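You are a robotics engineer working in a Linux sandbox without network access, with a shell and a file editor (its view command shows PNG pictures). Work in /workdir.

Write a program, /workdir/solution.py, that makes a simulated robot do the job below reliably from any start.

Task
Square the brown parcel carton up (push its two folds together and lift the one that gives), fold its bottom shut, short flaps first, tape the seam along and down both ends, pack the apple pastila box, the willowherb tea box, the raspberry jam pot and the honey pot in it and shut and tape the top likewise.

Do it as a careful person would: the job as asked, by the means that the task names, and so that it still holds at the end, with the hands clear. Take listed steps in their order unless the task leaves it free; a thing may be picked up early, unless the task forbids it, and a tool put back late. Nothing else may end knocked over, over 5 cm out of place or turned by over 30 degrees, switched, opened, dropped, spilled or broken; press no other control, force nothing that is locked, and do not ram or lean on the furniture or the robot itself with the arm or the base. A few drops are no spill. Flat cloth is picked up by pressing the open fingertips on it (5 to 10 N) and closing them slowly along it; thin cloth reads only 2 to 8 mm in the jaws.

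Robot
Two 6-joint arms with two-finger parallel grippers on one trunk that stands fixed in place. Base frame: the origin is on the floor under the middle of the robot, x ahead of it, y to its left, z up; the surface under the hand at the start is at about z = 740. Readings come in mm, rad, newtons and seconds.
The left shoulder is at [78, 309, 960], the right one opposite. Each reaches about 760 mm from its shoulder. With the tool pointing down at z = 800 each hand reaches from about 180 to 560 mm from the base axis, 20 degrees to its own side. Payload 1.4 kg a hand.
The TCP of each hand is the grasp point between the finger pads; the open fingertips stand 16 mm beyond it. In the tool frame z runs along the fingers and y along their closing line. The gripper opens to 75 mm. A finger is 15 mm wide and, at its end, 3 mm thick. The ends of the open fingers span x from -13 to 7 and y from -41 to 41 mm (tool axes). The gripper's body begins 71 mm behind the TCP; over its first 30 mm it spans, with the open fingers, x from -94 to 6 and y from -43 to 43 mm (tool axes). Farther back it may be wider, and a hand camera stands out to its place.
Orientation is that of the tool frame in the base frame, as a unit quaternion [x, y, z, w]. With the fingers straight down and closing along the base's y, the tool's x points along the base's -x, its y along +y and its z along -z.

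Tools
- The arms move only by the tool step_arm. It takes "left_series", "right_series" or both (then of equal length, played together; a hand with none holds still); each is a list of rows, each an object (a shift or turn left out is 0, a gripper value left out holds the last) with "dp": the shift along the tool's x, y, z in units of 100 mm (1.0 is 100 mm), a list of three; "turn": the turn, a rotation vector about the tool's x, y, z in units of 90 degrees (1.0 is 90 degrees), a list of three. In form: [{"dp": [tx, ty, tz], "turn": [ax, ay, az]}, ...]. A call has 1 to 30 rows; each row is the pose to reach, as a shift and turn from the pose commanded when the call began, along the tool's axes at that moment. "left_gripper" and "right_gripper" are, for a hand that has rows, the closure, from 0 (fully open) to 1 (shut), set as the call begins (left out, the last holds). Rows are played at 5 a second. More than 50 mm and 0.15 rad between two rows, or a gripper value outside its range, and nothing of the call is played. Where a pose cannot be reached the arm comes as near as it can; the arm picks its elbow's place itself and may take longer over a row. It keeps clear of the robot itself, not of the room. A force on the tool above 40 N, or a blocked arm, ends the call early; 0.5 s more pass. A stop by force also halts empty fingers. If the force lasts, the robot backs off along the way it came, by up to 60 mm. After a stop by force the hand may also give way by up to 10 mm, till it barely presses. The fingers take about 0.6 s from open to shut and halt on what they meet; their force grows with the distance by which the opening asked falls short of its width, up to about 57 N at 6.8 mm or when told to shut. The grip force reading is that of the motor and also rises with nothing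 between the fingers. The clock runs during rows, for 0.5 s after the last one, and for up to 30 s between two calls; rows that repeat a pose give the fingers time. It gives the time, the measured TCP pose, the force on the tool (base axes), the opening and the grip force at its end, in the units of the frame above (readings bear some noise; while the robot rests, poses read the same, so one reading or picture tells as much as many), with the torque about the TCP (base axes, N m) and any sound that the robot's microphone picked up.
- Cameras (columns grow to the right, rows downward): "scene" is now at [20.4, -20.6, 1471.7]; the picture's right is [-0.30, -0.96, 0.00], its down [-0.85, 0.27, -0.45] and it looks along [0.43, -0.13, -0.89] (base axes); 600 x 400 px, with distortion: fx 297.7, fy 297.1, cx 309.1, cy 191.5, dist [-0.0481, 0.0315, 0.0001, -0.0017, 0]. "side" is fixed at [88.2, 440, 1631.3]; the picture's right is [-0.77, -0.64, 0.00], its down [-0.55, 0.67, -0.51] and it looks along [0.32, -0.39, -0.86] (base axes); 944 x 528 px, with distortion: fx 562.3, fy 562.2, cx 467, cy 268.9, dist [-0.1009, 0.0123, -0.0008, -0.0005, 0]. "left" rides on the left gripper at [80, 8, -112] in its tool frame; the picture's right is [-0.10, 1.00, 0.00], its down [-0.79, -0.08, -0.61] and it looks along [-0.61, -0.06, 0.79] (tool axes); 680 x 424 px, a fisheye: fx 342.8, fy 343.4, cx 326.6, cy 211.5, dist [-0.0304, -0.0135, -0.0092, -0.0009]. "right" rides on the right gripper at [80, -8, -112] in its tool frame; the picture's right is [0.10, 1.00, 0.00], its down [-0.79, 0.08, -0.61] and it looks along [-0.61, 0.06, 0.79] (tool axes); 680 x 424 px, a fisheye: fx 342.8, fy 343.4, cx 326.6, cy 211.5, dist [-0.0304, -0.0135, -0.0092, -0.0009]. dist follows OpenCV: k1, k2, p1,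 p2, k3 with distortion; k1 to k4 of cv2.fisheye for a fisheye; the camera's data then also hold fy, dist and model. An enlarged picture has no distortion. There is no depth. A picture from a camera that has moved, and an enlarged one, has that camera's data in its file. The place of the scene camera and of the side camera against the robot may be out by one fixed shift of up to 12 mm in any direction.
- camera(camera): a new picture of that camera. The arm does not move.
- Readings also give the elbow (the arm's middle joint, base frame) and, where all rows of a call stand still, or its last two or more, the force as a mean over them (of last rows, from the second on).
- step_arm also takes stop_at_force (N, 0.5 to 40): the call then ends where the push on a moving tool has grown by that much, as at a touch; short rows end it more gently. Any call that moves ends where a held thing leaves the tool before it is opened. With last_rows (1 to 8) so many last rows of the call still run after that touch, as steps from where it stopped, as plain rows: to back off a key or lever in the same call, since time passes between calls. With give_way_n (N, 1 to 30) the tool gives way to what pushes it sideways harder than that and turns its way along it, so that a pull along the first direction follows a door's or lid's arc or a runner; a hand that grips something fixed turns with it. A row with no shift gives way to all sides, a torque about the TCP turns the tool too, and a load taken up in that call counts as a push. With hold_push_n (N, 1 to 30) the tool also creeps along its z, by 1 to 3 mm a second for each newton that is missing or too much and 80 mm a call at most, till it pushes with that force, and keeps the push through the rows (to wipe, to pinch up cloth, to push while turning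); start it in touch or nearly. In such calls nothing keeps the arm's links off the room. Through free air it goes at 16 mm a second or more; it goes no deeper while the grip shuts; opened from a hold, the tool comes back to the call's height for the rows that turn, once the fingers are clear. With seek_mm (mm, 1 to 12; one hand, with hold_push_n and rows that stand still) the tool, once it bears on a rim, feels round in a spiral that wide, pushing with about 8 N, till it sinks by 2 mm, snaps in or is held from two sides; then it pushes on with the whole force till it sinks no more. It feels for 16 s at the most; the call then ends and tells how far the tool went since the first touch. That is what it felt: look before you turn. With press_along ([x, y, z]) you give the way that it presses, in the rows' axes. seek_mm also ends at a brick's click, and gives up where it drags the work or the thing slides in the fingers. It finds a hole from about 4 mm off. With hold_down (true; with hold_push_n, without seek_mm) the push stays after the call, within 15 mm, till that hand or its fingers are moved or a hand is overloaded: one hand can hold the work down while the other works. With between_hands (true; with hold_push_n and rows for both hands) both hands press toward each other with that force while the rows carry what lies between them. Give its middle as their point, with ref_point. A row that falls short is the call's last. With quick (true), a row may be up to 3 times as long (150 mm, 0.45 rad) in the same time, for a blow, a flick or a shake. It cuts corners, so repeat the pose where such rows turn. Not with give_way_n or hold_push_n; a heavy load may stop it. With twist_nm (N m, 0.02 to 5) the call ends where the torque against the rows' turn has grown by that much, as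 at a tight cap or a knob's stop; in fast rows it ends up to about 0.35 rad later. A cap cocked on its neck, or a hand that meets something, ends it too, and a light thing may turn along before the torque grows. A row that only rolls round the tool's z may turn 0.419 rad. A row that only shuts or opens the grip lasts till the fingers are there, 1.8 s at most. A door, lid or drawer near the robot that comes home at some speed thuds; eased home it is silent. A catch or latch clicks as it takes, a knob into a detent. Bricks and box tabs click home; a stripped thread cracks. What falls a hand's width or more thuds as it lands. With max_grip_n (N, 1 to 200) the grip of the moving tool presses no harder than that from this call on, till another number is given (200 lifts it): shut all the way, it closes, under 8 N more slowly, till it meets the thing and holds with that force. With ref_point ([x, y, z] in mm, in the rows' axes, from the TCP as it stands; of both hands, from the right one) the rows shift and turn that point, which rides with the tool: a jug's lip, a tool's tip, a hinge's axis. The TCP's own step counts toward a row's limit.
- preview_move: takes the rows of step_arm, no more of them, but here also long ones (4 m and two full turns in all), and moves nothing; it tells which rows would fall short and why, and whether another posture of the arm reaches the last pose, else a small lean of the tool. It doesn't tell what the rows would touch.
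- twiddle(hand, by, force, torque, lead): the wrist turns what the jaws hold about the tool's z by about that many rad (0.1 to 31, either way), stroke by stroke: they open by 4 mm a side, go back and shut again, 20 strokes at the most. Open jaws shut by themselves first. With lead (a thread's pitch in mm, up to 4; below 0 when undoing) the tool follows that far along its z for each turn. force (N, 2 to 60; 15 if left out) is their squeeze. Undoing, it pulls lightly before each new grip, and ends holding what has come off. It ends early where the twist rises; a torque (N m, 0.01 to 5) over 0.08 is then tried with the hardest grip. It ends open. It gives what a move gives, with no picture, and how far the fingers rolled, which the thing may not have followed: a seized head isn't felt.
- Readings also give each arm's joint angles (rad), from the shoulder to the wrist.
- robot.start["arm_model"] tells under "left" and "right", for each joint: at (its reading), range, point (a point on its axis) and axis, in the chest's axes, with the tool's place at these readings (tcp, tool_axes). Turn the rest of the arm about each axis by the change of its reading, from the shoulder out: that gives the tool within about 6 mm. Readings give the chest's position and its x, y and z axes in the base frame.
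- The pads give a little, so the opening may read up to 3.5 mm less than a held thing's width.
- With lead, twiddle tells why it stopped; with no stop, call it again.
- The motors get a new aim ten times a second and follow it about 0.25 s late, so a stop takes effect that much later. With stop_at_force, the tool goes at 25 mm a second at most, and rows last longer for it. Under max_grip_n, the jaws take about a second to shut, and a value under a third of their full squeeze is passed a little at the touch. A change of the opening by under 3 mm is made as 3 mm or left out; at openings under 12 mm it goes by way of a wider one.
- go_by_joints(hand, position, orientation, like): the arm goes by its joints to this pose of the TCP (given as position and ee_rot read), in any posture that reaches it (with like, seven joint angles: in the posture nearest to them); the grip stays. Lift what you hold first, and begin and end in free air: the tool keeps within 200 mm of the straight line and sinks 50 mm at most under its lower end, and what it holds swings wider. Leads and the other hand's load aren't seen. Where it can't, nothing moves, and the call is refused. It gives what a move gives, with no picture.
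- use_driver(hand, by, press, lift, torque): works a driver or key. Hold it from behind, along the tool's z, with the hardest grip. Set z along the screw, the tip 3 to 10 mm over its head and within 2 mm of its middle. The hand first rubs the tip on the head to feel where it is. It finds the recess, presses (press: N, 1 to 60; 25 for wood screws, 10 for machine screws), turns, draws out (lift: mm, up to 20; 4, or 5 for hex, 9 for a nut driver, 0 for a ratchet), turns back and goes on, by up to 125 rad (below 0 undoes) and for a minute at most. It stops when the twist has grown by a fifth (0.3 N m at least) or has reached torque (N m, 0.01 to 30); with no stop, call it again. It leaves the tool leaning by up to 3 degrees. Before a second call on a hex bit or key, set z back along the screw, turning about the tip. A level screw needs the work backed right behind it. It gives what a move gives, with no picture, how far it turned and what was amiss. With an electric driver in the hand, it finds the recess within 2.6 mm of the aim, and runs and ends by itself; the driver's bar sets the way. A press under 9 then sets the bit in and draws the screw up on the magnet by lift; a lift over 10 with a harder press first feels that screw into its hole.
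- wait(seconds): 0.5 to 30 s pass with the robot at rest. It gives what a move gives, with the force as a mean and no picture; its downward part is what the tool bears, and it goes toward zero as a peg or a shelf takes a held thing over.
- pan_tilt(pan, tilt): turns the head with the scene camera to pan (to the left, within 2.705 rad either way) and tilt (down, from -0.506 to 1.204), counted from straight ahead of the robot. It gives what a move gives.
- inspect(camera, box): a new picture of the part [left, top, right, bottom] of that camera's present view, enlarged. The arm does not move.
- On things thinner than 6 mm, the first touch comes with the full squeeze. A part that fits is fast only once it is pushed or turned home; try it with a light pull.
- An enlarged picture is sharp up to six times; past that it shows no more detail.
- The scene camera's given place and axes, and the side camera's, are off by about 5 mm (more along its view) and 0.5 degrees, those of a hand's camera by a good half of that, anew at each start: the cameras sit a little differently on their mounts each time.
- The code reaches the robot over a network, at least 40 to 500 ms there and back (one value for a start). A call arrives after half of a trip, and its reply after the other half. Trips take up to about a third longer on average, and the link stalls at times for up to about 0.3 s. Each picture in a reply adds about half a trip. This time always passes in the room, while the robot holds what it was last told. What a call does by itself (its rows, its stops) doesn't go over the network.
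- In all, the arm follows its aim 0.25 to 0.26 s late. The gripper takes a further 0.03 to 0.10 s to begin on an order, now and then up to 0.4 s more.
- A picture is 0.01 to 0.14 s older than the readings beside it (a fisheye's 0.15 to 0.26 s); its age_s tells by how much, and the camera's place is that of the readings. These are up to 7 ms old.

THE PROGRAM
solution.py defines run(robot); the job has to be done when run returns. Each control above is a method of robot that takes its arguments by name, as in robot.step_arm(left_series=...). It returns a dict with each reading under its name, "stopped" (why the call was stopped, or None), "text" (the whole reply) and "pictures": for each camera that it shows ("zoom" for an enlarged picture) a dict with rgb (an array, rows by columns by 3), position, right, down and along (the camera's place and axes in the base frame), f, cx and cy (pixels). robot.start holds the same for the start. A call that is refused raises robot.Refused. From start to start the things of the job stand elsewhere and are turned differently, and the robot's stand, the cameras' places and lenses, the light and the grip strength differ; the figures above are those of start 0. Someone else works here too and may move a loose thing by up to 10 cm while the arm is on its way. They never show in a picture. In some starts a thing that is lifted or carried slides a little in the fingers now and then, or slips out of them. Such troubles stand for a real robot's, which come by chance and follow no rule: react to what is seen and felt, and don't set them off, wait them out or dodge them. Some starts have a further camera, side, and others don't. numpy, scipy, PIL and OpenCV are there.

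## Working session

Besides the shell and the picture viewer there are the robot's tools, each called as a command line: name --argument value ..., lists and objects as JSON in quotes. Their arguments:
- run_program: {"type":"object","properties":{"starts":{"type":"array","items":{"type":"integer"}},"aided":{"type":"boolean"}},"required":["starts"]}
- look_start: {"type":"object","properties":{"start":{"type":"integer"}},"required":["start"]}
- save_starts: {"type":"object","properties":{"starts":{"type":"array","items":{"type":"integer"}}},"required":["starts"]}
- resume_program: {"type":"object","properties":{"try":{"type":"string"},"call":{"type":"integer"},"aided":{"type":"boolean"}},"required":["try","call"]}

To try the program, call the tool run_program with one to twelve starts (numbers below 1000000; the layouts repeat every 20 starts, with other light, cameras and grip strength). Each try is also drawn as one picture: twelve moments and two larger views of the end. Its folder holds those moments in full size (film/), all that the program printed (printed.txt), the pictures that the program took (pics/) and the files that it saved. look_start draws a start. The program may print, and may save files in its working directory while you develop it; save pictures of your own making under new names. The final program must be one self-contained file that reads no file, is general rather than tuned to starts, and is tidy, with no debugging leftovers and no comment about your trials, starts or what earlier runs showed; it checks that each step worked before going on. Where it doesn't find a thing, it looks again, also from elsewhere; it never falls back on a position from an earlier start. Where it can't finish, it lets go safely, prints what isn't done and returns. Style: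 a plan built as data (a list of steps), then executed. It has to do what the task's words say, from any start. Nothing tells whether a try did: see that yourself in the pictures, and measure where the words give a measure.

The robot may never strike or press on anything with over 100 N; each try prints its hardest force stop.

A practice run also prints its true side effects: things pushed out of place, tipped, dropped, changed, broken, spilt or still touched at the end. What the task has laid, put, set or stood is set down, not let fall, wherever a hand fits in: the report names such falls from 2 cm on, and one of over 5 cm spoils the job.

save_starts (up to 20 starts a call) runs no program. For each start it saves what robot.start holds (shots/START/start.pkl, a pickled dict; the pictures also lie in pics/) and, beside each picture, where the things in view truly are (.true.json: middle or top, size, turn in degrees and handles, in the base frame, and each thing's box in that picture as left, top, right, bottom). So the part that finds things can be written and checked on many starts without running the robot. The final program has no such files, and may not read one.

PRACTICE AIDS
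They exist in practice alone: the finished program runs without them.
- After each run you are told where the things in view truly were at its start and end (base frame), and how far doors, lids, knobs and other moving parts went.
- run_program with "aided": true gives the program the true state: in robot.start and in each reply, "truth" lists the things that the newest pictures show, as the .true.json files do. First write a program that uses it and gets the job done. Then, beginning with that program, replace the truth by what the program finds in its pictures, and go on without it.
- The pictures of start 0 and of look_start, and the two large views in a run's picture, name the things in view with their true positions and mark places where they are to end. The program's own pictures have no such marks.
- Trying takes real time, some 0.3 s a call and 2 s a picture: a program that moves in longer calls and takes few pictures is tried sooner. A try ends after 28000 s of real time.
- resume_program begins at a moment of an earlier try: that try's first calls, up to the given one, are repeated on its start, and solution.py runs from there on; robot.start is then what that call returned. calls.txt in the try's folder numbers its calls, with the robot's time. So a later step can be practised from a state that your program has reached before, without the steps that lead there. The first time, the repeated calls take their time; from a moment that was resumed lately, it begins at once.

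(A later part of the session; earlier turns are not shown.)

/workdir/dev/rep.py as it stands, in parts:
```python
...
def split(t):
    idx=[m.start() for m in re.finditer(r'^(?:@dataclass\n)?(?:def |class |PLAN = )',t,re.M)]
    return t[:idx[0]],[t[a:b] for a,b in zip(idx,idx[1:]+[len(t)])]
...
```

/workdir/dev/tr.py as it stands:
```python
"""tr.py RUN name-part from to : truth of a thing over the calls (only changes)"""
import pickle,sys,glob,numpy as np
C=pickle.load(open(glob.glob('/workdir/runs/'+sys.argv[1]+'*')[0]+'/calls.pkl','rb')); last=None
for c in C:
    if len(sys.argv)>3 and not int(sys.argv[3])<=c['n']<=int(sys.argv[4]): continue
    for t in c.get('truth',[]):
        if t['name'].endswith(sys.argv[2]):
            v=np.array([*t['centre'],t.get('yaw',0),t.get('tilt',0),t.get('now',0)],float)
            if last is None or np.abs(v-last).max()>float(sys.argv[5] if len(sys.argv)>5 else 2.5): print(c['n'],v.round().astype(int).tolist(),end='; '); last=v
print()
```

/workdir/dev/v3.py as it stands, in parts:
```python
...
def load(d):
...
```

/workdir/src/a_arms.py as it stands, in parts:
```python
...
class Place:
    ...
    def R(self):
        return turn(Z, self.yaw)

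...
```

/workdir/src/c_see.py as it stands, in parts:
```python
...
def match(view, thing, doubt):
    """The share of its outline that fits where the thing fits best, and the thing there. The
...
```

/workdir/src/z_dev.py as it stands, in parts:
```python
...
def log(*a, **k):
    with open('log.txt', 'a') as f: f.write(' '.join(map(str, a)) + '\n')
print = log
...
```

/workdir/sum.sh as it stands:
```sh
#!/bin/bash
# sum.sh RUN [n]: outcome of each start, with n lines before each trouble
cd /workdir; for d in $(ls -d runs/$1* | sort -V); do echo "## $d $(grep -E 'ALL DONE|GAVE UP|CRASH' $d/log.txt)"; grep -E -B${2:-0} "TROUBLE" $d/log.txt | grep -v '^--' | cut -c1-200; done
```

run_program --starts '[27,28,29,30,31,32,33,34]' --aided true

```text
start 27: the program ran to its end; ended at 969 s after 457 calls; force stops 0; side effects: none; picture: runs/095_start27/film.png
truly, at the start (base frame, mm): brown parcel carton middle [427.0, -190.0, 742.0], turned -85.0 degrees; apple pastila box middle [509.0, 97.0, 765.0], turned -86.0 degrees; brown parcel carton inside top [382.0, -193.0, 813.0], turned -85.0 degrees; willowherb tea box middle [593.0, 103.0, 783.0], turned -86.0 degrees; raspberry jam pot middle [419.0, 135.0, 785.0], turned -86.0 degrees; honey pot middle [424.0, 47.0, 785.0], turned -86.0 degrees; brown parcel carton left bottom flap middle [342.0, -166.0, 748.0], turned to 0.0 degrees (shut 90.0, open 0.0); brown parcel carton front bottom flap middle [341.0, -197.0, 742.0], turned to 0.0 degrees (shut 90.0, open 0.0); brown parcel carton left wall middle [424.0, -160.0, 748.0], turned to 2.0 degrees (shut 90.0, open 0.0); brown parcel carton back bottom flap middle [352.0, -336.0, 751.0], turned to 0.0 degrees (shut 90.0, open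 0.0); brown parcel carton left top flap middle [506.0, -153.0, 748.0], turned to 0.0 degrees (shut 90.0, open 0.0); brown parcel carton front top flap middle [513.0, -183.0, 742.0], turned to 0.0 degrees (shut 90.0, open 0.0); brown parcel carton back wall middle [438.0, -329.0, 751.0], turned to 178.0 degrees (shut 90.0, open 0.0); brown parcel carton right bottom flap middle [358.0, -366.0, 744.0], turned to -0.0 degrees (shut 90.0, open 0.0); brown parcel carton right wall middle [440.0, -360.0, 744.0], turned to 2.0 degrees (shut 90.0, open 0.0); brown parcel carton back top flap middle [524.0, -322.0, 751.0], turned to 0.0 degrees (shut 90.0, open 0.0)
truly, at the end (base frame, mm): brown parcel carton middle [505.0, -187.0, 792.0], turned -88.0 degrees; apple pastila box middle [397.0, -148.0, 765.0], turned -84.0 degrees; brown parcel carton inside top [433.0, -190.0, 748.0], turned -88.0 degrees; willowherb tea box middle [454.0, -129.0, 782.0], turned -94.0 degrees; raspberry jam pot middle [402.0, -243.0, 784.0], turned -66.0 degrees; honey pot middle [465.0, -243.0, 784.0], turned 125.0 degrees; radio tuning knob middle [391.0, -803.0, 946.0], turned to 0.0 degrees (shut 0.0, open 270.0); radio volume knob middle [438.0, -803.0, 946.0], turned to 0.0 degrees (shut 0.0, open 270.0); red tape gun middle [468.0, -588.0, 769.0], turned -18.0 degrees; radio middle [490.0, -854.0, 986.0], turned 180.0 degrees; brown parcel carton right wall middle [437.0, -292.0, 792.0], turned to 90.0 degrees (shut 90.0, open 0.0); brown parcel carton right top flap middle [436.0, -256.0, 839.0], turned to 90.0 degrees (shut 90.0, open 0.0)
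truly, parts that move: brown parcel carton left bottom flap turns from 90 (shut) to 0 (open) degrees: 0 at the start, -0.4 to 100.7 on the way, 89.7 at the end; brown parcel carton front bottom flap turns from 90 (shut) to 0 (open) degrees: 0 at the start, -0.7 to 90.3 on the way, 90 at the end; brown parcel carton left wall turns from 90 (shut) to 0 (open) degrees: 2 at the start, 2 to 135 on the way, 90 at the end; brown parcel carton back bottom flap turns from 90 (shut) to 0 (open) degrees: 0 at the start, -2.7 to 90.3 on the way, 90 at the end; brown parcel carton left top flap turns from 90 (shut) to 0 (open) degrees: 0 at the start, -1.4 to 104.7 on the way, 90 at the end; brown parcel carton front top flap turns from 90 (shut) to 0 (open) degrees: 0 at the start, -1.4 to 90.3 on the way, 90.3 at the end; brown parcel carton back wall turns from 90 (shut) to 0 (open) degrees: 178 at the start, 45 to 178 on the way, 90 at the end; brown parcel carton right bottom flap turns from 90 (shut) to 0 (open) degrees: -0 at the start, -0 to 111 on the way, 89.7 at the end

start 28: the program ran to its end; ended at 1029 s after 480 calls; force stops 0; side effects: none; picture: runs/095_start28/film.png
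truly, at the start (base frame, mm): brown parcel carton middle [439.0, -143.0, 742.0], turned -103.0 degrees; apple pastila box middle [503.0, 124.0, 765.0], turned -88.0 degrees; brown parcel carton inside top [395.0, -133.0, 813.0], turned -103.0 degrees; willowherb tea box middle [587.0, 127.0, 783.0], turned -88.0 degrees; raspberry jam pot middle [414.0, 164.0, 785.0], turned -88.0 degrees; honey pot middle [417.0, 77.0, 785.0], turned -88.0 degrees; brown parcel carton left bottom flap middle [365.0, -95.0, 748.0], turned to 0.0 degrees (shut 90.0, open 0.0); brown parcel carton front bottom flap middle [354.0, -124.0, 742.0], turned to 0.0 degrees (shut 90.0, open 0.0); brown parcel carton back bottom flap middle [323.0, -260.0, 751.0], turned to 0.0 degrees (shut 90.0, open 0.0); brown parcel carton left wall middle [445.0, -114.0, 748.0], turned to 2.0 degrees (shut 90.0, open 0.0); brown parcel carton right bottom flap middle [320.0, -290.0, 744.0], turned to -0.0 degrees (shut 90.0, open 0.0); brown parcel carton back wall middle [407.0, -279.0, 751.0], turned to 178.0 degrees (shut 90.0, open 0.0); brown parcel carton left top flap middle [526.0, -133.0, 748.0], turned to 0.0 degrees (shut 90.0, open 0.0); brown parcel carton front top flap middle [523.0, -163.0, 742.0], turned to 0.0 degrees (shut 90.0, open 0.0); brown parcel carton back top flap middle [491.0, -299.0, 751.0], turned to 0.0 degrees (shut 90.0, open 0.0); brown parcel carton right top flap middle [480.0, -327.0, 744.0], turned to -0.0 degrees (shut 90.0, open 0.0)
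truly, at the end (base frame, mm): brown parcel carton middle [510.0, -180.0, 792.0], turned -90.0 degrees; apple pastila box middle [406.0, -136.0, 765.0], turned -90.0 degrees; brown parcel carton inside top [439.0, -180.0, 748.0], turned -90.0 degrees; willowherb tea box middle [466.0, -129.0, 782.0], turned -96.0 degrees; raspberry jam pot middle [406.0, -239.0, 784.0], turned -72.0 degrees; honey pot middle [475.0, -236.0, 784.0], turned 112.0 degrees; radio tuning knob middle [391.0, -803.0, 946.0], turned to 0.0 degrees (shut 0.0, open 270.0); radio volume knob middle [438.0, -803.0, 946.0], turned to 0.0 degrees (shut 0.0, open 270.0); red tape gun middle [447.0, -549.0, 769.0], turned -1.0 degrees; radio middle [490.0, -854.0, 986.0], turned 180.0 degrees; brown parcel carton right wall middle [438.0, -282.0, 792.0], turned to 89.7 degrees (shut 90.0, open 0.0); brown parcel carton right top flap middle [438.0, -246.0, 839.0], turned to 90.0 degrees (shut 90.0, open 0.0)
truly, parts that move: brown parcel carton left bottom flap turns from 90 (shut) to 0 (open) degrees: 0 at the start, -0.3 to 106.6 on the way, 89.7 at the end; brown parcel carton front bottom flap turns from 90 (shut) to 0 (open) degrees: 0 at the start, -0.1 to 90.3 on the way, 90 at the end; brown parcel carton back bottom flap turns from 90 (shut) to 0 (open) degrees: 0 at the start, -4 to 90.3 on the way, 90 at the end; brown parcel carton left wall turns from 90 (shut) to 0 (open) degrees: 2 at the start, 2 to 135 on the way, 89.7 at the end; brown parcel carton right bottom flap turns from 90 (shut) to 0 (open) degrees: -0 at the start, -0 to 109.9 on the way, 89.7 at the end; brown parcel carton back wall turns from 90 (shut) to 0 (open) degrees: 178 at the start, 45 to 178 on the way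, 90.3 at the end; brown parcel carton left top flap turns from 90 (shut) to 0 (open) degrees: 0 at the start, -0.3 to 106.2 on the way, 90 at the end; brown parcel carton front top flap turns from 90 (shut) to 0 (open) degrees: 0 at the start, -2.4 to 90.3 on the way, 90.3 at the end

start 29: the program ran to its end; ended at 973 s after 427 calls; force stops 0; side effects: none; picture: runs/095_start29/film.png
truly, at the start (base frame, mm): brown parcel carton middle [420.0, -141.0, 742.0], turned -66.0 degrees; apple pastila box middle [512.0, 134.0, 765.0], turned -94.0 degrees; brown parcel carton inside top [379.0, -159.0, 813.0], turned -66.0 degrees; willowherb tea box middle [596.0, 129.0, 783.0], turned -94.0 degrees; raspberry jam pot middle [427.0, 184.0, 785.0], turned -94.0 degrees; honey pot middle [422.0, 96.0, 785.0], turned -94.0 degrees; brown parcel carton left bottom flap middle [332.0, -147.0, 748.0], turned to 0.0 degrees (shut 90.0, open 0.0); brown parcel carton front bottom flap middle [341.0, -176.0, 742.0], turned to 0.0 degrees (shut 90.0, open 0.0); brown parcel carton back bottom flap middle [397.0, -304.0, 751.0], turned to 0.0 degrees (shut 90.0, open 0.0); brown parcel carton left wall middle [408.0, -113.0, 748.0], turned to 2.0 degrees (shut 90.0, open 0.0); brown parcel carton back wall middle [476.0, -269.0, 751.0], turned to 178.0 degrees (shut 90.0, open 0.0); brown parcel carton left top flap middle [483.0, -80.0, 748.0], turned to 0.0 degrees (shut 90.0, open 0.0); brown parcel carton front top flap middle [499.0, -106.0, 742.0], turned to 0.0 degrees (shut 90.0, open 0.0); brown parcel carton back top flap middle [555.0, -234.0, 751.0], turned to 0.0 degrees (shut 90.0, open 0.0); red tape gun middle [452.0, -569.0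, 769.0], turned 4.0 degrees; parcel goods board middle [504.0, 135.0, 744.0], turned -94.0 degrees
truly, at the end (base frame, mm): brown parcel carton middle [508.0, -181.0, 792.0], turned -90.0 degrees; apple pastila box middle [405.0, -136.0, 765.0], turned -91.0 degrees; brown parcel carton inside top [437.0, -180.0, 748.0], turned -90.0 degrees; willowherb tea box middle [461.0, -126.0, 782.0], turned -94.0 degrees; raspberry jam pot middle [403.0, -236.0, 784.0], turned -79.0 degrees; honey pot middle [468.0, -238.0, 784.0], turned 103.0 degrees; radio tuning knob middle [391.0, -803.0, 946.0], turned to 0.0 degrees (shut 0.0, open 270.0); radio volume knob middle [438.0, -803.0, 946.0], turned to 0.0 degrees (shut 0.0, open 270.0); radio middle [490.0, -854.0, 986.0], turned -180.0 degrees; brown parcel carton right wall middle [436.0, -282.0, 792.0], turned to 89.9 degrees (shut 90.0, open 0.0); brown parcel carton right top flap middle [436.0, -247.0, 842.0], turned to 86.0 degrees (shut 90.0, open 0.0); brown parcel carton back top flap middle [389.0, -180.0, 869.0], turned to 42.5 degrees (shut 90.0, open 0.0)
truly, parts that move: brown parcel carton left bottom flap turns from 90 (shut) to 0 (open) degrees: 0 at the start, -1.3 to 104 on the way, 89.7 at the end; brown parcel carton front bottom flap turns from 90 (shut) to 0 (open) degrees: 0 at the start, 0 to 90.3 on the way, 90 at the end; brown parcel carton back bottom flap turns from 90 (shut) to 0 (open) degrees: 0 at the start, -3.9 to 90.3 on the way, 90 at the end; brown parcel carton left wall turns from 90 (shut) to 0 (open) degrees: 2 at the start, 2 to 135 on the way, 89.9 at the end; brown parcel carton back wall turns from 90 (shut) to 0 (open) degrees: 178 at the start, 45 to 178 on the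 way, 90.1 at the end; brown parcel carton left top flap turns from 90 (shut) to 0 (open) degrees: 0 at the start, -0.6 to 104.4 on the way, 85.9 at the end; brown parcel carton front top flap turns from 90 (shut) to 0 (open) degrees: 0 at the start, -2.4 to 77.4 on the way, 41.7 at the end; brown parcel carton back top flap turns from 90 (shut) to 0 (open) degrees: 0 at the start, -0.8 to 76.1 on the way, 42.5 at the end

start 30: the program ran to its end; ended at 997 s after 461 calls; force stops 0; side effects: none; picture: runs/095_start30/film.png
truly, at the start (base frame, mm): brown parcel carton middle [439.0, -137.0, 742.0], turned -79.0 degrees; apple pastila box middle [507.0, 97.0, 765.0], turned -80.0 degrees; brown parcel carton inside top [396.0, -146.0, 813.0], turned -79.0 degrees; willowherb tea box middle [590.0, 111.0, 783.0], turned -80.0 degrees; raspberry jam pot middle [413.0, 126.0, 785.0], turned -80.0 degrees; honey pot middle [428.0, 39.0, 785.0], turned -80.0 degrees; brown parcel carton left bottom flap middle [353.0, -123.0, 748.0], turned to 0.0 degrees (shut 90.0, open 0.0); brown parcel carton front bottom flap middle [355.0, -154.0, 742.0], turned to 0.0 degrees (shut 90.0, open 0.0); brown parcel carton left wall middle [434.0, -107.0, 748.0], turned to 2.0 degrees (shut 90.0, open 0.0); brown parcel carton back bottom flap middle [382.0, -291.0, 751.0], turned to 0.0 degrees (shut 90.0, open 0.0); brown parcel carton back wall middle [467.0, -274.0, 751.0], turned to 178.0 degrees (shut 90.0, open 0.0); brown parcel carton left top flap middle [514.0, -91.0, 748.0], turned to 0.0 degrees (shut 90.0, open 0.0); brown parcel carton front top flap middle [524.0, -120.0, 742.0], turned to 0.0 degrees (shut 90.0, open 0.0); brown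 parcel carton back top flap middle [552.0, -257.0, 751.0], turned to 0.0 degrees (shut 90.0, open 0.0); parcel goods board middle [500.0, 96.0, 744.0], turned -80.0 degrees
truly, at the end (base frame, mm): brown parcel carton middle [510.0, -180.0, 792.0], turned -89.0 degrees; apple pastila box middle [403.0, -136.0, 765.0], turned -90.0 degrees; brown parcel carton inside top [438.0, -181.0, 748.0], turned -89.0 degrees; willowherb tea box middle [463.0, -119.0, 782.0], turned -92.0 degrees; raspberry jam pot middle [410.0, -239.0, 784.0], turned -56.0 degrees; honey pot middle [472.0, -234.0, 784.0], turned 122.0 degrees; radio tuning knob middle [392.0, -802.0, 946.0], turned to 0.0 degrees (shut 0.0, open 270.0); radio volume knob middle [438.0, -802.0, 946.0], turned to 0.0 degrees (shut 0.0, open 270.0); red tape gun middle [477.0, -557.0, 769.0], turned 9.0 degrees; radio middle [490.0, -854.0, 986.0], turned -180.0 degrees; brown parcel carton right wall middle [439.0, -283.0, 792.0], turned to 89.9 degrees (shut 90.0, open 0.0); brown parcel carton right top flap middle [439.0, -247.0, 839.0], turned to 90.0 degrees (shut 90.0, open 0.0)
truly, parts that move: brown parcel carton left bottom flap turns from 90 (shut) to 0 (open) degrees: 0 at the start, -0.5 to 104.7 on the way, 89.7 at the end; brown parcel carton front bottom flap turns from 90 (shut) to 0 (open) degrees: 0 at the start, 0 to 90.4 on the way, 90 at the end; brown parcel carton left wall turns from 90 (shut) to 0 (open) degrees: 2 at the start, 2 to 135 on the way, 89.9 at the end; brown parcel carton back bottom flap turns from 90 (shut) to 0 (open) degrees: 0 at the start, -3.6 to 90.3 on the way, 90 at the end; brown parcel carton back wall turns from 90 (shut) to 0 (open) degrees: 178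 at the start, 45 to 178 on the way, 90.1 at the end; brown parcel carton left top flap turns from 90 (shut) to 0 (open) degrees: 0 at the start, 0 to 103.7 on the way, 90 at the end; brown parcel carton front top flap turns from 90 (shut) to 0 (open) degrees: 0 at the start, -1.4 to 90.3 on the way, 90.3 at the end; brown parcel carton back top flap turns from 90 (shut) to 0 (open) degrees: 0 at the start, -0.6 to 90.3 on the way, 90.3 at the end

start 31: the program ran to its end; ended at 957 s after 458 calls; force stops 0; side effects: none; picture: runs/095_start31/film.png
truly, at the start (base frame, mm): brown parcel carton middle [467.0, -141.0, 742.0], turned -90.0 degrees; apple pastila box middle [506.0, 104.0, 765.0], turned -118.0 degrees; brown parcel carton inside top [423.0, -141.0, 813.0], turned -90.0 degrees; willowherb tea box middle [580.0, 65.0, 783.0], turned -118.0 degrees; raspberry jam pot middle [449.0, 184.0, 785.0], turned -118.0 degrees; honey pot middle [408.0, 107.0, 785.0], turned -118.0 degrees; brown parcel carton left bottom flap middle [385.0, -111.0, 748.0], turned to 0.0 degrees (shut 90.0, open 0.0); brown parcel carton front bottom flap middle [381.0, -142.0, 742.0], turned to 0.0 degrees (shut 90.0, open 0.0); brown parcel carton left wall middle [467.0, -111.0, 748.0], turned to 2.0 degrees (shut 90.0, open 0.0); brown parcel carton back bottom flap middle [381.0, -281.0, 751.0], turned to 0.0 degrees (shut 90.0, open 0.0); brown parcel carton right bottom flap middle [385.0, -312.0, 744.0], turned to -0.0 degrees (shut 90.0, open 0.0); brown parcel carton back wall middle [468.0, -281.0, 751.0], turned to 178.0 degrees (shut 90.0, open 0.0); brown parcel carton left top flap middle [550.0, -111.0, 748.0], turned to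 0.0 degrees (shut 90.0, open 0.0); brown parcel carton right wall middle [468.0, -312.0, 744.0], turned to 2.0 degrees (shut 90.0, open 0.0); brown parcel carton front top flap middle [554.0, -141.0, 742.0], turned to 0.0 degrees (shut 90.0, open 0.0); brown parcel carton back top flap middle [554.0, -281.0, 751.0], turned to 0.0 degrees (shut 90.0, open 0.0)
truly, at the end (base frame, mm): brown parcel carton middle [510.0, -184.0, 792.0], turned -91.0 degrees; apple pastila box middle [406.0, -138.0, 765.0], turned -91.0 degrees; brown parcel carton inside top [439.0, -183.0, 748.0], turned -91.0 degrees; willowherb tea box middle [471.0, -122.0, 782.0], turned -89.0 degrees; raspberry jam pot middle [409.0, -239.0, 784.0], turned -101.0 degrees; honey pot middle [470.0, -238.0, 784.0], turned 78.0 degrees; radio tuning knob middle [392.0, -802.0, 946.0], turned to 0.0 degrees (shut 0.0, open 270.0); red tape gun middle [481.0, -593.0, 769.0], turned -3.0 degrees; radio middle [490.0, -854.0, 986.0], turned -180.0 degrees; brown parcel carton right wall middle [437.0, -285.0, 792.0], turned to 89.9 degrees (shut 90.0, open 0.0); brown parcel carton right top flap middle [438.0, -249.0, 839.0], turned to 90.0 degrees (shut 90.0, open 0.0)
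truly, parts that move: brown parcel carton left bottom flap turns from 90 (shut) to 0 (open) degrees: 0 at the start, -1.2 to 106.5 on the way, 89.7 at the end; brown parcel carton front bottom flap turns from 90 (shut) to 0 (open) degrees: 0 at the start, -1.2 to 90.3 on the way, 90 at the end; brown parcel carton left wall turns from 90 (shut) to 0 (open) degrees: 2 at the start, 2 to 135 on the way, 89.9 at the end; brown parcel carton back bottom flap turns from 90 (shut) to 0 (open) degrees: 0 at the start, -4.3 to 90.3 on the way, 90 at the end; brown parcel carton right bottom flap turns from 90 (shut) to 0 (open) degrees: -0 at the start, -0 to 110.5 on the way, 89.7 at the end; brown parcel carton back wall turns from 90 (shut) to 0 (open) degrees: 178 at the start, 45 to 178 on the way, 90.1 at the end; brown parcel carton left top flap turns from 90 (shut) to 0 (open) degrees: 0 at the start, -2.2 to 105.9 on the way, 90 at the end; brown parcel carton right wall turns from 90 (shut) to 0 (open) degrees: 2 at the start, 2 to 135 on the way, 89.9 at the end

start 32: the program ran to its end; ended at 1080 s after 456 calls; force stops 0; side effects: none; picture: runs/095_start32/film.png
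truly, at the start (base frame, mm): brown parcel carton middle [465.0, -168.0, 742.0], turned -107.0 degrees; apple pastila box middle [497.0, 122.0, 765.0], turned -86.0 degrees; brown parcel carton inside top [423.0, -155.0, 813.0], turned -107.0 degrees; willowherb tea box middle [581.0, 128.0, 783.0], turned -86.0 degrees; raspberry jam pot middle [406.0, 160.0, 785.0], turned -86.0 degrees; honey pot middle [412.0, 72.0, 785.0], turned -86.0 degrees; brown parcel carton back bottom flap middle [342.0, -276.0, 751.0], turned to 0.0 degrees (shut 90.0, open 0.0); brown parcel carton front bottom flap middle [383.0, -142.0, 742.0], turned to 0.0 degrees (shut 90.0, open 0.0); brown parcel carton right bottom flap middle [337.0, -306.0, 744.0], turned to -0.0 degrees (shut 90.0, open 0.0); brown parcel carton left bottom flap middle [395.0, -115.0, 748.0], turned to 0.0 degrees (shut 90.0, open 0.0); brown parcel carton back wall middle [424.0, -301.0, 751.0], turned to 178.0 degrees (shut 90.0, open 0.0); brown parcel carton left wall middle [474.0, -139.0, 748.0], turned to 2.0 degrees (shut 90.0, open 0.0); brown parcel carton back top flap middle [507.0, -327.0, 751.0], turned to 0.0 degrees (shut 90.0, open 0.0); brown parcel carton front top flap middle [548.0, -193.0, 742.0], turned to 0.0 degrees (shut 90.0, open 0.0); brown parcel carton left top flap middle [553.0, -163.0, 748.0], turned to 0.0 degrees (shut 90.0, open 0.0); parcel goods board middle [489.0, 122.0, 744.0], turned -86.0 degrees
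truly, at the end (base frame, mm): brown parcel carton middle [508.0, -181.0, 792.0], turned -91.0 degrees; apple pastila box middle [404.0, -134.0, 765.0], turned -91.0 degrees; brown parcel carton inside top [437.0, -180.0, 748.0], turned -91.0 degrees; willowherb tea box middle [463.0, -127.0, 782.0], turned -96.0 degrees; raspberry jam pot middle [402.0, -236.0, 784.0], turned -72.0 degrees; honey pot middle [468.0, -233.0, 784.0], turned 113.0 degrees; radio tuning knob middle [391.0, -803.0, 946.0], turned to 0.0 degrees (shut 0.0, open 270.0); radio volume knob middle [438.0, -803.0, 946.0], turned to 0.0 degrees (shut 0.0, open 270.0); red tape gun middle [495.0, -567.0, 769.0], turned 5.0 degrees; radio middle [490.0, -854.0, 986.0], turned 180.0 degrees; brown parcel carton right wall middle [434.0, -282.0, 792.0], turned to 89.8 degrees (shut 90.0, open 0.0); brown parcel carton right top flap middle [435.0, -246.0, 839.0], turned to 90.0 degrees (shut 90.0, open 0.0)
truly, parts that move: brown parcel carton back bottom flap turns from 90 (shut) to 0 (open) degrees: 0 at the start, -3.8 to 90.3 on the way, 90 at the end; brown parcel carton front bottom flap turns from 90 (shut) to 0 (open) degrees: 0 at the start, 0 to 90.4 on the way, 90 at the end; brown parcel carton right bottom flap turns from 90 (shut) to 0 (open) degrees: -0 at the start, -0 to 109.5 on the way, 89.7 at the end; brown parcel carton left bottom flap turns from 90 (shut) to 0 (open) degrees: 0 at the start, -0.9 to 105.1 on the way, 89.7 at the end; brown parcel carton back wall turns from 90 (shut) to 0 (open) degrees: 178 at the start, 45 to 178 on the way, 90.2 at the end; brown parcel carton left wall turns from 90 (shut) to 0 (open) degrees: 2 at the start, 2 to 135 on the way,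 89.8 at the end; brown parcel carton back top flap turns from 90 (shut) to 0 (open) degrees: 0 at the start, 0 to 90.4 on the way, 90.3 at the end; brown parcel carton front top flap turns from 90 (shut) to 0 (open) degrees: 0 at the start, -1.4 to 90.3 on the way, 90.3 at the end

start 33: the program ran to its end; ended at 1050 s after 523 calls; force stops 0; side effects: none; picture: runs/095_start33/film.png
truly, at the start (base frame, mm): brown parcel carton middle [415.0, -167.0, 742.0], turned -106.0 degrees; apple pastila box middle [527.0, 127.0, 765.0], turned -81.0 degrees; brown parcel carton inside top [372.0, -155.0, 813.0], turned -106.0 degrees; willowherb tea box middle [609.0, 141.0, 783.0], turned -81.0 degrees; raspberry jam pot middle [433.0, 156.0, 785.0], turned -81.0 degrees; honey pot middle [447.0, 69.0, 785.0], turned -81.0 degrees; brown parcel carton left bottom flap middle [344.0, -116.0, 748.0], turned to 0.0 degrees (shut 90.0, open 0.0); brown parcel carton front bottom flap middle [332.0, -143.0, 742.0], turned to 0.0 degrees (shut 90.0, open 0.0); brown parcel carton back bottom flap middle [293.0, -278.0, 751.0], turned to 0.0 degrees (shut 90.0, open 0.0); brown parcel carton left wall middle [423.0, -138.0, 748.0], turned to 2.0 degrees (shut 90.0, open 0.0); brown parcel carton right bottom flap middle [289.0, -308.0, 744.0], turned to -0.0 degrees (shut 90.0, open 0.0); brown parcel carton back wall middle [376.0, -302.0, 751.0], turned to 178.0 degrees (shut 90.0, open 0.0); brown parcel carton right wall middle [368.0, -331.0, 744.0], turned to 2.0 degrees (shut 90.0, open 0.0); brown parcel carton left top flap middle [502.0, -161.0, 748.0], turned to 0.0 degrees (shut 90.0, open 0.0); brown parcel carton front top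 flap middle [498.0, -191.0, 742.0], turned to 0.0 degrees (shut 90.0, open 0.0); brown parcel carton back top flap middle [459.0, -325.0, 751.0], turned to 0.0 degrees (shut 90.0, open 0.0)
truly, at the end (base frame, mm): brown parcel carton middle [502.0, -183.0, 792.0], turned -91.0 degrees; apple pastila box middle [400.0, -136.0, 765.0], turned -91.0 degrees; brown parcel carton inside top [430.0, -181.0, 748.0], turned -91.0 degrees; willowherb tea box middle [461.0, -127.0, 782.0], turned -97.0 degrees; raspberry jam pot middle [397.0, -235.0, 784.0], turned -60.0 degrees; honey pot middle [465.0, -237.0, 784.0], turned 123.0 degrees; radio tuning knob middle [391.0, -803.0, 946.0], turned to 0.0 degrees (shut 0.0, open 270.0); radio volume knob middle [438.0, -803.0, 946.0], turned to 0.0 degrees (shut 0.0, open 270.0); red tape gun middle [447.0, -560.0, 769.0], turned -11.0 degrees; brown parcel carton right wall middle [428.0, -283.0, 792.0], turned to 89.9 degrees (shut 90.0, open 0.0); radio middle [490.0, -854.0, 986.0], turned 180.0 degrees; brown parcel carton right top flap middle [429.0, -248.0, 839.0], turned to 89.9 degrees (shut 90.0, open 0.0)
truly, parts that move: brown parcel carton left bottom flap turns from 90 (shut) to 0 (open) degrees: 0 at the start, -0.7 to 103.8 on the way, 89.7 at the end; brown parcel carton front bottom flap turns from 90 (shut) to 0 (open) degrees: 0 at the start, -1.6 to 90.3 on the way, 90 at the end; brown parcel carton back bottom flap turns from 90 (shut) to 0 (open) degrees: 0 at the start, -6.3 to 90.3 on the way, 90 at the end; brown parcel carton left wall turns from 90 (shut) to 0 (open) degrees: 2 at the start, 2 to 135 on the way, 89.9 at the end; brown parcel carton right bottom flap turns from 90 (shut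) to 0 (open) degrees: -0 at the start, -0 to 111.8 on the way, 89.7 at the end; brown parcel carton back wall turns from 90 (shut) to 0 (open) degrees: 178 at the start, 45 to 178 on the way, 90.1 at the end; brown parcel carton right wall turns from 90 (shut) to 0 (open) degrees: 2 at the start, 2 to 135 on the way, 89.9 at the end; brown parcel carton left top flap turns from 90 (shut) to 0 (open) degrees: 0 at the start, 0 to 106 on the way, 89.9 at the end

start 34: the program ran to its end; ended at 926 s after 457 calls; force stops 0; side effects: none; picture: runs/095_start34/film.png
truly, at the start (base frame, mm): brown parcel carton middle [421.0, -172.0, 742.0], turned -96.0 degrees; apple pastila box middle [510.0, 96.0, 765.0], turned -111.0 degrees; brown parcel carton inside top [377.0, -168.0, 813.0], turned -96.0 degrees; willowherb tea box middle [588.0, 65.0, 783.0], turned -111.0 degrees; raspberry jam pot middle [444.0, 169.0, 785.0], turned -111.0 degrees; honey pot middle [412.0, 87.0, 785.0], turned -111.0 degrees; brown parcel carton left bottom flap middle [342.0, -134.0, 748.0], turned to 0.0 degrees (shut 90.0, open 0.0); brown parcel carton front bottom flap middle [335.0, -164.0, 742.0], turned to 0.0 degrees (shut 90.0, open 0.0); brown parcel carton left wall middle [424.0, -142.0, 748.0], turned to 2.0 degrees (shut 90.0, open 0.0); brown parcel carton back bottom flap middle [322.0, -303.0, 751.0], turned to 0.0 degrees (shut 90.0, open 0.0); brown parcel carton back wall middle [408.0, -312.0, 751.0], turned to 178.0 degrees (shut 90.0, open 0.0); brown parcel carton left top flap middle [506.0, -150.0, 748.0], turned to 0.0 degrees (shut 90.0, open 0.0); brown parcel carton front top flap middle [507.0, -181.0, 742.0], turned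 to 0.0 degrees (shut 90.0, open 0.0); brown parcel carton right wall middle [405.0, -342.0, 744.0], turned to 2.0 degrees (shut 90.0, open 0.0); brown parcel carton back top flap middle [494.0, -320.0, 751.0], turned to 0.0 degrees (shut 90.0, open 0.0); brown parcel carton right top flap middle [487.0, -349.0, 744.0], turned to -0.0 degrees (shut 90.0, open 0.0)
truly, at the end (base frame, mm): brown parcel carton middle [516.0, -187.0, 792.0], turned -93.0 degrees; apple pastila box middle [414.0, -138.0, 765.0], turned -94.0 degrees; brown parcel carton inside top [444.0, -184.0, 748.0], turned -93.0 degrees; willowherb tea box middle [481.0, -130.0, 782.0], turned -94.0 degrees; raspberry jam pot middle [406.0, -234.0, 784.0], turned -98.0 degrees; honey pot middle [476.0, -240.0, 784.0], turned 85.0 degrees; radio tuning knob middle [392.0, -802.0, 946.0], turned to 0.0 degrees (shut 0.0, open 270.0); red tape gun middle [447.0, -589.0, 769.0], turned 11.0 degrees; radio middle [490.0, -854.0, 986.0], turned -180.0 degrees; brown parcel carton right wall middle [439.0, -285.0, 792.0], turned to 89.8 degrees (shut 90.0, open 0.0); brown parcel carton right top flap middle [441.0, -250.0, 839.0], turned to 90.0 degrees (shut 90.0, open 0.0)
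truly, parts that move: brown parcel carton left bottom flap turns from 90 (shut) to 0 (open) degrees: 0 at the start, -0.4 to 104.9 on the way, 89.7 at the end; brown parcel carton front bottom flap turns from 90 (shut) to 0 (open) degrees: 0 at the start, -1.3 to 90.3 on the way, 90 at the end; brown parcel carton left wall turns from 90 (shut) to 0 (open) degrees: 2 at the start, 2 to 135 on the way, 89.8 at the end; brown parcel carton back bottom flap turns from 90 (shut) to 0 (open) degrees: 0 at the start, -6.3 to 90.3 on the way, 90 at the end; brown parcel carton back wall turns from 90 (shut) to 0 (open) degrees: 178 at the start, 45 to 178 on the way, 90.2 at the end; brown parcel carton left top flap turns from 90 (shut) to 0 (open) degrees: 0 at the start, -0.2 to 106 on the way, 90 at the end; brown parcel carton front top flap turns from 90 (shut) to 0 (open) degrees: 0 at the start, -4.1 to 90.3 on the way, 90.3 at the end; brown parcel carton right wall turns from 90 (shut) to 0 (open) degrees: 2 at the start, 2 to 135 on the way, 89.8 at the end
```

```bash
cd /workdir; ./sum.sh 095
```

```text
## runs/095_start27 === 48 @455 ALL DONE t=965
## runs/095_start28 === 48 @478 ALL DONE t=1024
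TROUBLE put the tape gun back: a move was stopped (stopped in row 6 (right hand): the held thing left the tool; the commanded pose is now the measured one)
## runs/095_start29 GAVE UP
TROUBLE shut and tape the top: a move was stopped (stopped in row 13 (right hand): the held thing left the tool; the commanded pose is now the measured one)
TROUBLE shut and tape the top: the right hand is held up
TROUBLE shut and tape the top: the right hand is held up
TROUBLE shut and tape the top: the right hand is held up
## runs/095_start30 === 48 @459 ALL DONE t=992
## runs/095_start31 === 48 @456 ALL DONE t=953
## runs/095_start32 === 48 @454 ALL DONE t=1075
## runs/095_start33 === 48 @521 ALL DONE t=1046
TROUBLE shut and tape the top: the right hand is held up
## runs/095_start34 === 48 @455 ALL DONE t=923
```

```bash
cd /workdir && cat > tb.sh <<'E'
#!/bin/bash
# tb.sh RUN_startN before after [which trouble]
cd /workdir; n=$(grep -n TROUBLE runs/$1/log.txt | sed -n ${4:-1}p | cut -d: -f1); sed -n "$((n-$2)),$((n+$3))p" runs/$1/log.txt | sed "${SED:-s/| c(.*t90//}" | cut -c1-${W:-140}
E
chmod +x tb.sh; ./tb.sh 095_start29 7 14; python3 dev/tr.py 095_start29 'tape gun' 380 420 3; echo; ./tb.sh 095_start28 4 0;  python3 dev/tr.py 095_start28 'tape gun' 440 480 3; echo; ./tb.sh 095_start33 8 16
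```

```text
[386] . see tape gun (420,-620,39) err(-4,-5,1) 0.8/0.74 0.8/0.74
[387] take_gun:1337 R(395,-664,779) e(0,-1,1) F(0,0,0) o62  rt86
[388] take_gun:1338 R(395,-664,750) e(0,-1,2) F(0,1,1) o62  rt86
[389] take_gun:1339 R(395,-663,748) e(0,-1,0) F(-1,0,0) o22  rt86
[390] . held (6,-1,-4)(0,0,0) 0.45/1.00 0.45/1.00
[391] take_gun:1343 R(391,-667,856) e(-1,0,-8) F(-1,3,-5) o22  rt86
[392] take_gun:1344 R(498,-608,1001) e(42,-133,-60) F(2,-2,0) o0  ft42 rt86 heard: thud stopped in row 13 (right hand): the held thing left 
TROUBLE shut and tape the top: a move was stopped (stopped in row 13 (right hand): the held thing left the tool; the commanded pose is now t
[393] back_off:1525 R(498,-609,1000) e(0,-1,-1) F(0,0,-1) o16  ft42 rt86
[394] back_off:1528 R(455,-592,1037) e(0,1,-4) F(2,-1,0) o16  bt42 ft42 rt86
[395] back_off:1532 R(453,-588,1058) e(1,1,-2) F(0,0,-1) o16  bt42 ft42 rt86
[396] back_off:1533 R(358,-683,1058) e(1,2,-2) F(-1,2,-1) o16 
[397] park:907 R(191,-573,974) e(0,0,0) F(2,-2,1) o16  rt86
[398] . see carton (434,-182,-1) err(-2,-1,-1) k89 f(85,86,41,42) 1.0/0.99 1.0/0.48 1.0/0.48 1.0/0.49
=== 34 @398 shift_carton t=920 cpu=18 retry
=== 41 @398 make_room_for_gun t=920 cpu=18 retry
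=== 42 @398 take_gun t=920 cpu=18 retry
[399] . see tape gun (602,-650,122) err(-3,-5,-1) 1.0/0.09 1.0/0.86 1.0/0.00 1.0/0.52
[400] . see tape gun (603,-651,123) err(-2,-6,0) 1.0/0.87 1.0/0.49 1.0/0.50 1.0/0.31
   !! reach right (588,-657,844) q(-36,70,32,41,91,27) -0.02
[401] approach:913 R(595,-660,834) e(-1,3,3) F(-6,4,-1) o62  rt86
TROUBLE shut and tape the top: the right hand is held up
383 [424, -615, 769, 38, 0, 0]; 391 [422, -619, 874, 39, 1, 0]; 392 [605, -645, 769, 123, 0, 0]; 

[441] shift_gun:1266 R(374,-681,748) e(0,-1,0) F(1,-2,1) o62 
[442] shift_gun:1267 R(373,-681,746) e(-1,0,-2) F(0,-1,2) o22 
[443] shift_gun:1270 R(373,-681,772) e(-1,0,-6) F(3,-3,-5) o22 
[444] shift_gun:1271 R(372,-576,786) e(8,-8,8) F(1,0,0) o0  stopped in row 6 (right hand): the held thing left the tool; the commanded pose 
TROUBLE put the tape gun back: a move was stopped (stopped in row 6 (right hand): the held thing left the tool; the commanded pose is now th
440 [431, -613, 769, 38, 0, 0]; 443 [429, -613, 792, 37, 1, 0]; 444 [446, -563, 769, 7, 0, 0]; 459 [445, -564, 780, 9, 11, 0]; 460 [421, -621, 775, 37, 2, 0]; 461 [423, -621, 770, 37, 1, 0]; 472 [422, -621, 789, 37, 1, 0]; 473 [446, -548, 792, -1, 1, 0]; 474 [447, -549, 769, -1, 0, 0]; 

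[404] tape_seam:1403 R(454,-344,981) e(-3,6,-5) F(0,-1,-3) o22 
[405] tape_seam:1403 R(454,-348,981) e(-3,2,-6) F(-1,0,-4) o22 
[406] tape_seam:1403 R(454,-351,981) e(-2,0,-5) F(-1,1,-5) o22 
[407] press_roller:1380 R(456,-331,986) e(-1,0,0) F(1,-4,-5) o22  heard: rip
[408] tape_seam:1406 R(458,-329,1034) e(1,-2,6) F(0,-4,-5) o22  heard: snap, rip
[409] tape_seam:1407 R(458,-312,1064) e(0,-3,8) F(0,0,-6) o22 
[410] press_roller:1380 R(459,-312,1050) e(0,-5,-1) F(0,-1,1) o22  heard: rip
[411] tape_seam:1409 R(459,-294,1047) e(-2,-37,-3) F(-2,-7,0) o22 
TROUBLE shut and tape the top: the right hand is held up
[412] back_off:1525 L(442,-134,858) e(2,-6,10) F(0,0,4) o66 
[413] back_off:1528 L(442,-87,892) e(0,0,-4) F(1,-2,0) o66 
[414] back_off:1532 L(436,-81,1070) e(1,2,-3) F(2,-2,1) o66 
[415] back_off:1533 L(525,567,1073) e(0,0,0) F(-2,-2,-1) o66 
[416] park:907 L(282,481,963) e(0,0,-2) F(1,2,1) o66 
[417] lift_gun_off:1545 R(459,-287,1048) e(0,-2,2) F(0,-1,-5) o22 
[418] lift_gun_off:1546 R(453,-413,1124) e(0,2,-4) F(0,1,-5) o22  heard: snap
[419] put_gun:1352 R(449,-475,1087) e(2,1,-9) F(0,0,-3) o22 
[420] put_gun:1353 R(398,-660,878) e(4,2,0) F(2,-2,-3) o22 
[421] put_gun:1354 R(398,-662,765) e(4,0,-3) F(-1,0,-3) o22 
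[422] put_gun:1356 R(397,-661,749) e(2,1,1) F(-1,0,2) o22 
[423] put_gun:1357 R(390,-652,748) e(-4,10,0) F(-3,1,7) o62 
[424] put_gun:1359 R(397,-657,854) e(3,5,-4) F(-3,3,0) o62 
[425] back_off:1525 R(403,-653,854) e(5,4,1) F(-3,2,0) o75 
[426] back_off:1528 R(403,-655,940) e(4,4,-10) F(0,0,0) o75 
[427] back_off:1532 R(401,-642,1051) e(4,6,-7) F(2,-3,1) o75 
```

```bash
cd /workdir && grep -n "dy - 9\|dy - 8" src_077/d_job.py; cat > dev/roller.py <<'E'
"""true roller (x,y,z) in the carton's frame, z from its top, at each taping move"""
import pickle,sys,glob,re,numpy as np
for d in sum((sorted(glob.glob('/workdir/runs/'+a)) for a in sys.argv[2:]),[]):
    C={c['n']:c for c in pickle.load(open(d+'/calls.pkl','rb'))}; T={}; o=''; step=''; seen=0
    for l in open(d+'/log.txt'):
        if l.startswith('==='):
            if o: print(d.split('/')[-1],o)
            o=''; step=l.split()[3]; seen=0
        m=re.match(r'\[(\d+)\] (\w+)',l)
        if not m: continue
        T.update({t['name']:t for t in C[int(m[1])].get('truth',[])}); seen|=m[2]=='press_roller'
        if step==sys.argv[1] and ' R(' in l and seen:
            g=T['red tape gun']; c=T['brown parcel carton']; a=np.radians(c['yaw']+90); R=np.array([[np.cos(a),np.sin(a),0],[-np.sin(a),np.cos(a),0],[0,0,1]])
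            p=R@(np.array(g['centre'])-c['centre'])-[71.75*(1 if c['centre'][2]>830 else -1),0,54]; h=R@(np.array(g['handles'][0])-g['centre'])
            w=complex(h[1],h[2]); w=w/abs(w); k=complex(141.5,-50.5)/complex(-93.5,-17.3)*abs(complex(-93.5,-17.3)); r=w*k.conjugate()
            o+=f" ({p[1]+r.real:.0f},{p[2]+r.imag:.0f}){'S'*('snap' in l)}{'r'*('rip' in l)}"
E
python3 dev/roller.py tape_seam '09[45]_*'
```

```text
537:    roll(job, gun(dy - 118, -8), gun(dy - 118, 16), gun(dy - 95, 18))
538:    dz = press_roller(job, dy - 92, 12, 0, (0, -4.5))
094_start1031  (-117,-54)r (-113,-15)r (-93,17) (-92,11)r (-44,11)r (87,11)r (87,15)
094_start1031  (-117,-51)r (-117,-12)r (-95,21) (-93,11)r (-93,11) (-45,10)r (86,11)r (87,19)
094_start24  (-116,-54)r (-114,-54) (-114,-17)r (-93,16) (-93,11)r (-46,11)r (84,11)r (87,18)r
094_start24  (-117,-49)r (-116,-10)r (-98,23) (-93,10)r (-46,11)r (83,11)r (88,21)
094_start25  (-115,-55) (-113,-55) (-116,-18)r (-95,15) (-94,11)r (-44,11)r (84,11)r (85,15)
094_start25  (-115,-51)r (-115,-10)r (-93,19) (-94,10)r (-43,11)r (85,11)r (90,21)
094_start26  (-115,-53)r (-116,-55) (-117,-17)r (-94,16) (-95,10)r (-48,11)r (84,10)r (85,12)
094_start26  (-114,-52)r (-115,-13)r (-94,20) (-91,11)r (-47,11)r (86,11)r (87,17)
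095_start27  (-114,-54) (-114,-54) (-115,-17)r (-93,15) (-91,11)r (-43,10)r (85,10)r (85,16)
095_start27  (-115,-53)r (-116,-14)r (-95,16) (-94,10)r (-45,11)r (83,10)r (87,18)
095_start28  (-115,-53)r (-115,-17)r (-91,16) (-90,11)r (-43,11)r (85,10)r (89,16)
095_start28  (-116,-51)r (-116,-12)r (-94,19) (-92,10)r (-44,11)r (85,10)r (88,21)
095_start29  (-117,-55)r (-116,-55) (-117,-19)r (-97,14) (-92,10)r (-44,10)r (84,10)r (88,19)
095_start30  (-115,-53)r (-114,-53) (-117,-18)r (-93,14) (-94,11)r (-44,11)r (87,11)r (88,14)
095_start30  (-117,-53)r (-115,-52) (-114,-13)r (-94,16) (-90,11)r (-42,11)r (86,11)r (87,19)
095_start31  (-115,-54)r (-114,-15)r (-95,16) (-90,11)r (-43,11)r (88,11)r (88,15)
095_start31  (-114,-52)r (-115,-12)r (-95,18) (-92,11)r (-93,11) (-44,11)r (86,11)r (89,17)
095_start32  (-116,-56) (-116,-20)r (-96,12) (-94,11)r (-45,10)r (83,11)r (84,12)
095_start32  (-115,-52)r (-114,-12)r (-94,17) (-94,10)r (-42,11)r (85,11)r (87,19)
095_start33  (-115,-56) (-114,-57) (-116,-19)r (-95,13) (-95,11)r (-45,11)r (84,11)r (85,15)
095_start33  (-116,-55)r (-115,-7)Sr (-98,22) (-102,9)r (-109,5) (-109,4) (-212,83)S (-274,46) (-317,125) (-318,13) (-318,-1) (-318,-2) (-318,-2) (-318,-2) (-318,-2) (-318,-2) (-318,-2) (-318,-2)
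095_start33  (-116,-54)r (-116,-54)Sr (-116,-14)r (-95,16) (-93,11)r (-45,11)r (83,11)r (85,21)
095_start34  (-118,-54) (-116,-17)r (-94,13) (-93,10)r (-45,11)r (85,11)r (83,14)
095_start34  (-114,-52)Sr (-114,-12)r (-93,17) (-90,10)r (-42,11)r (86,11)r (89,22)
```

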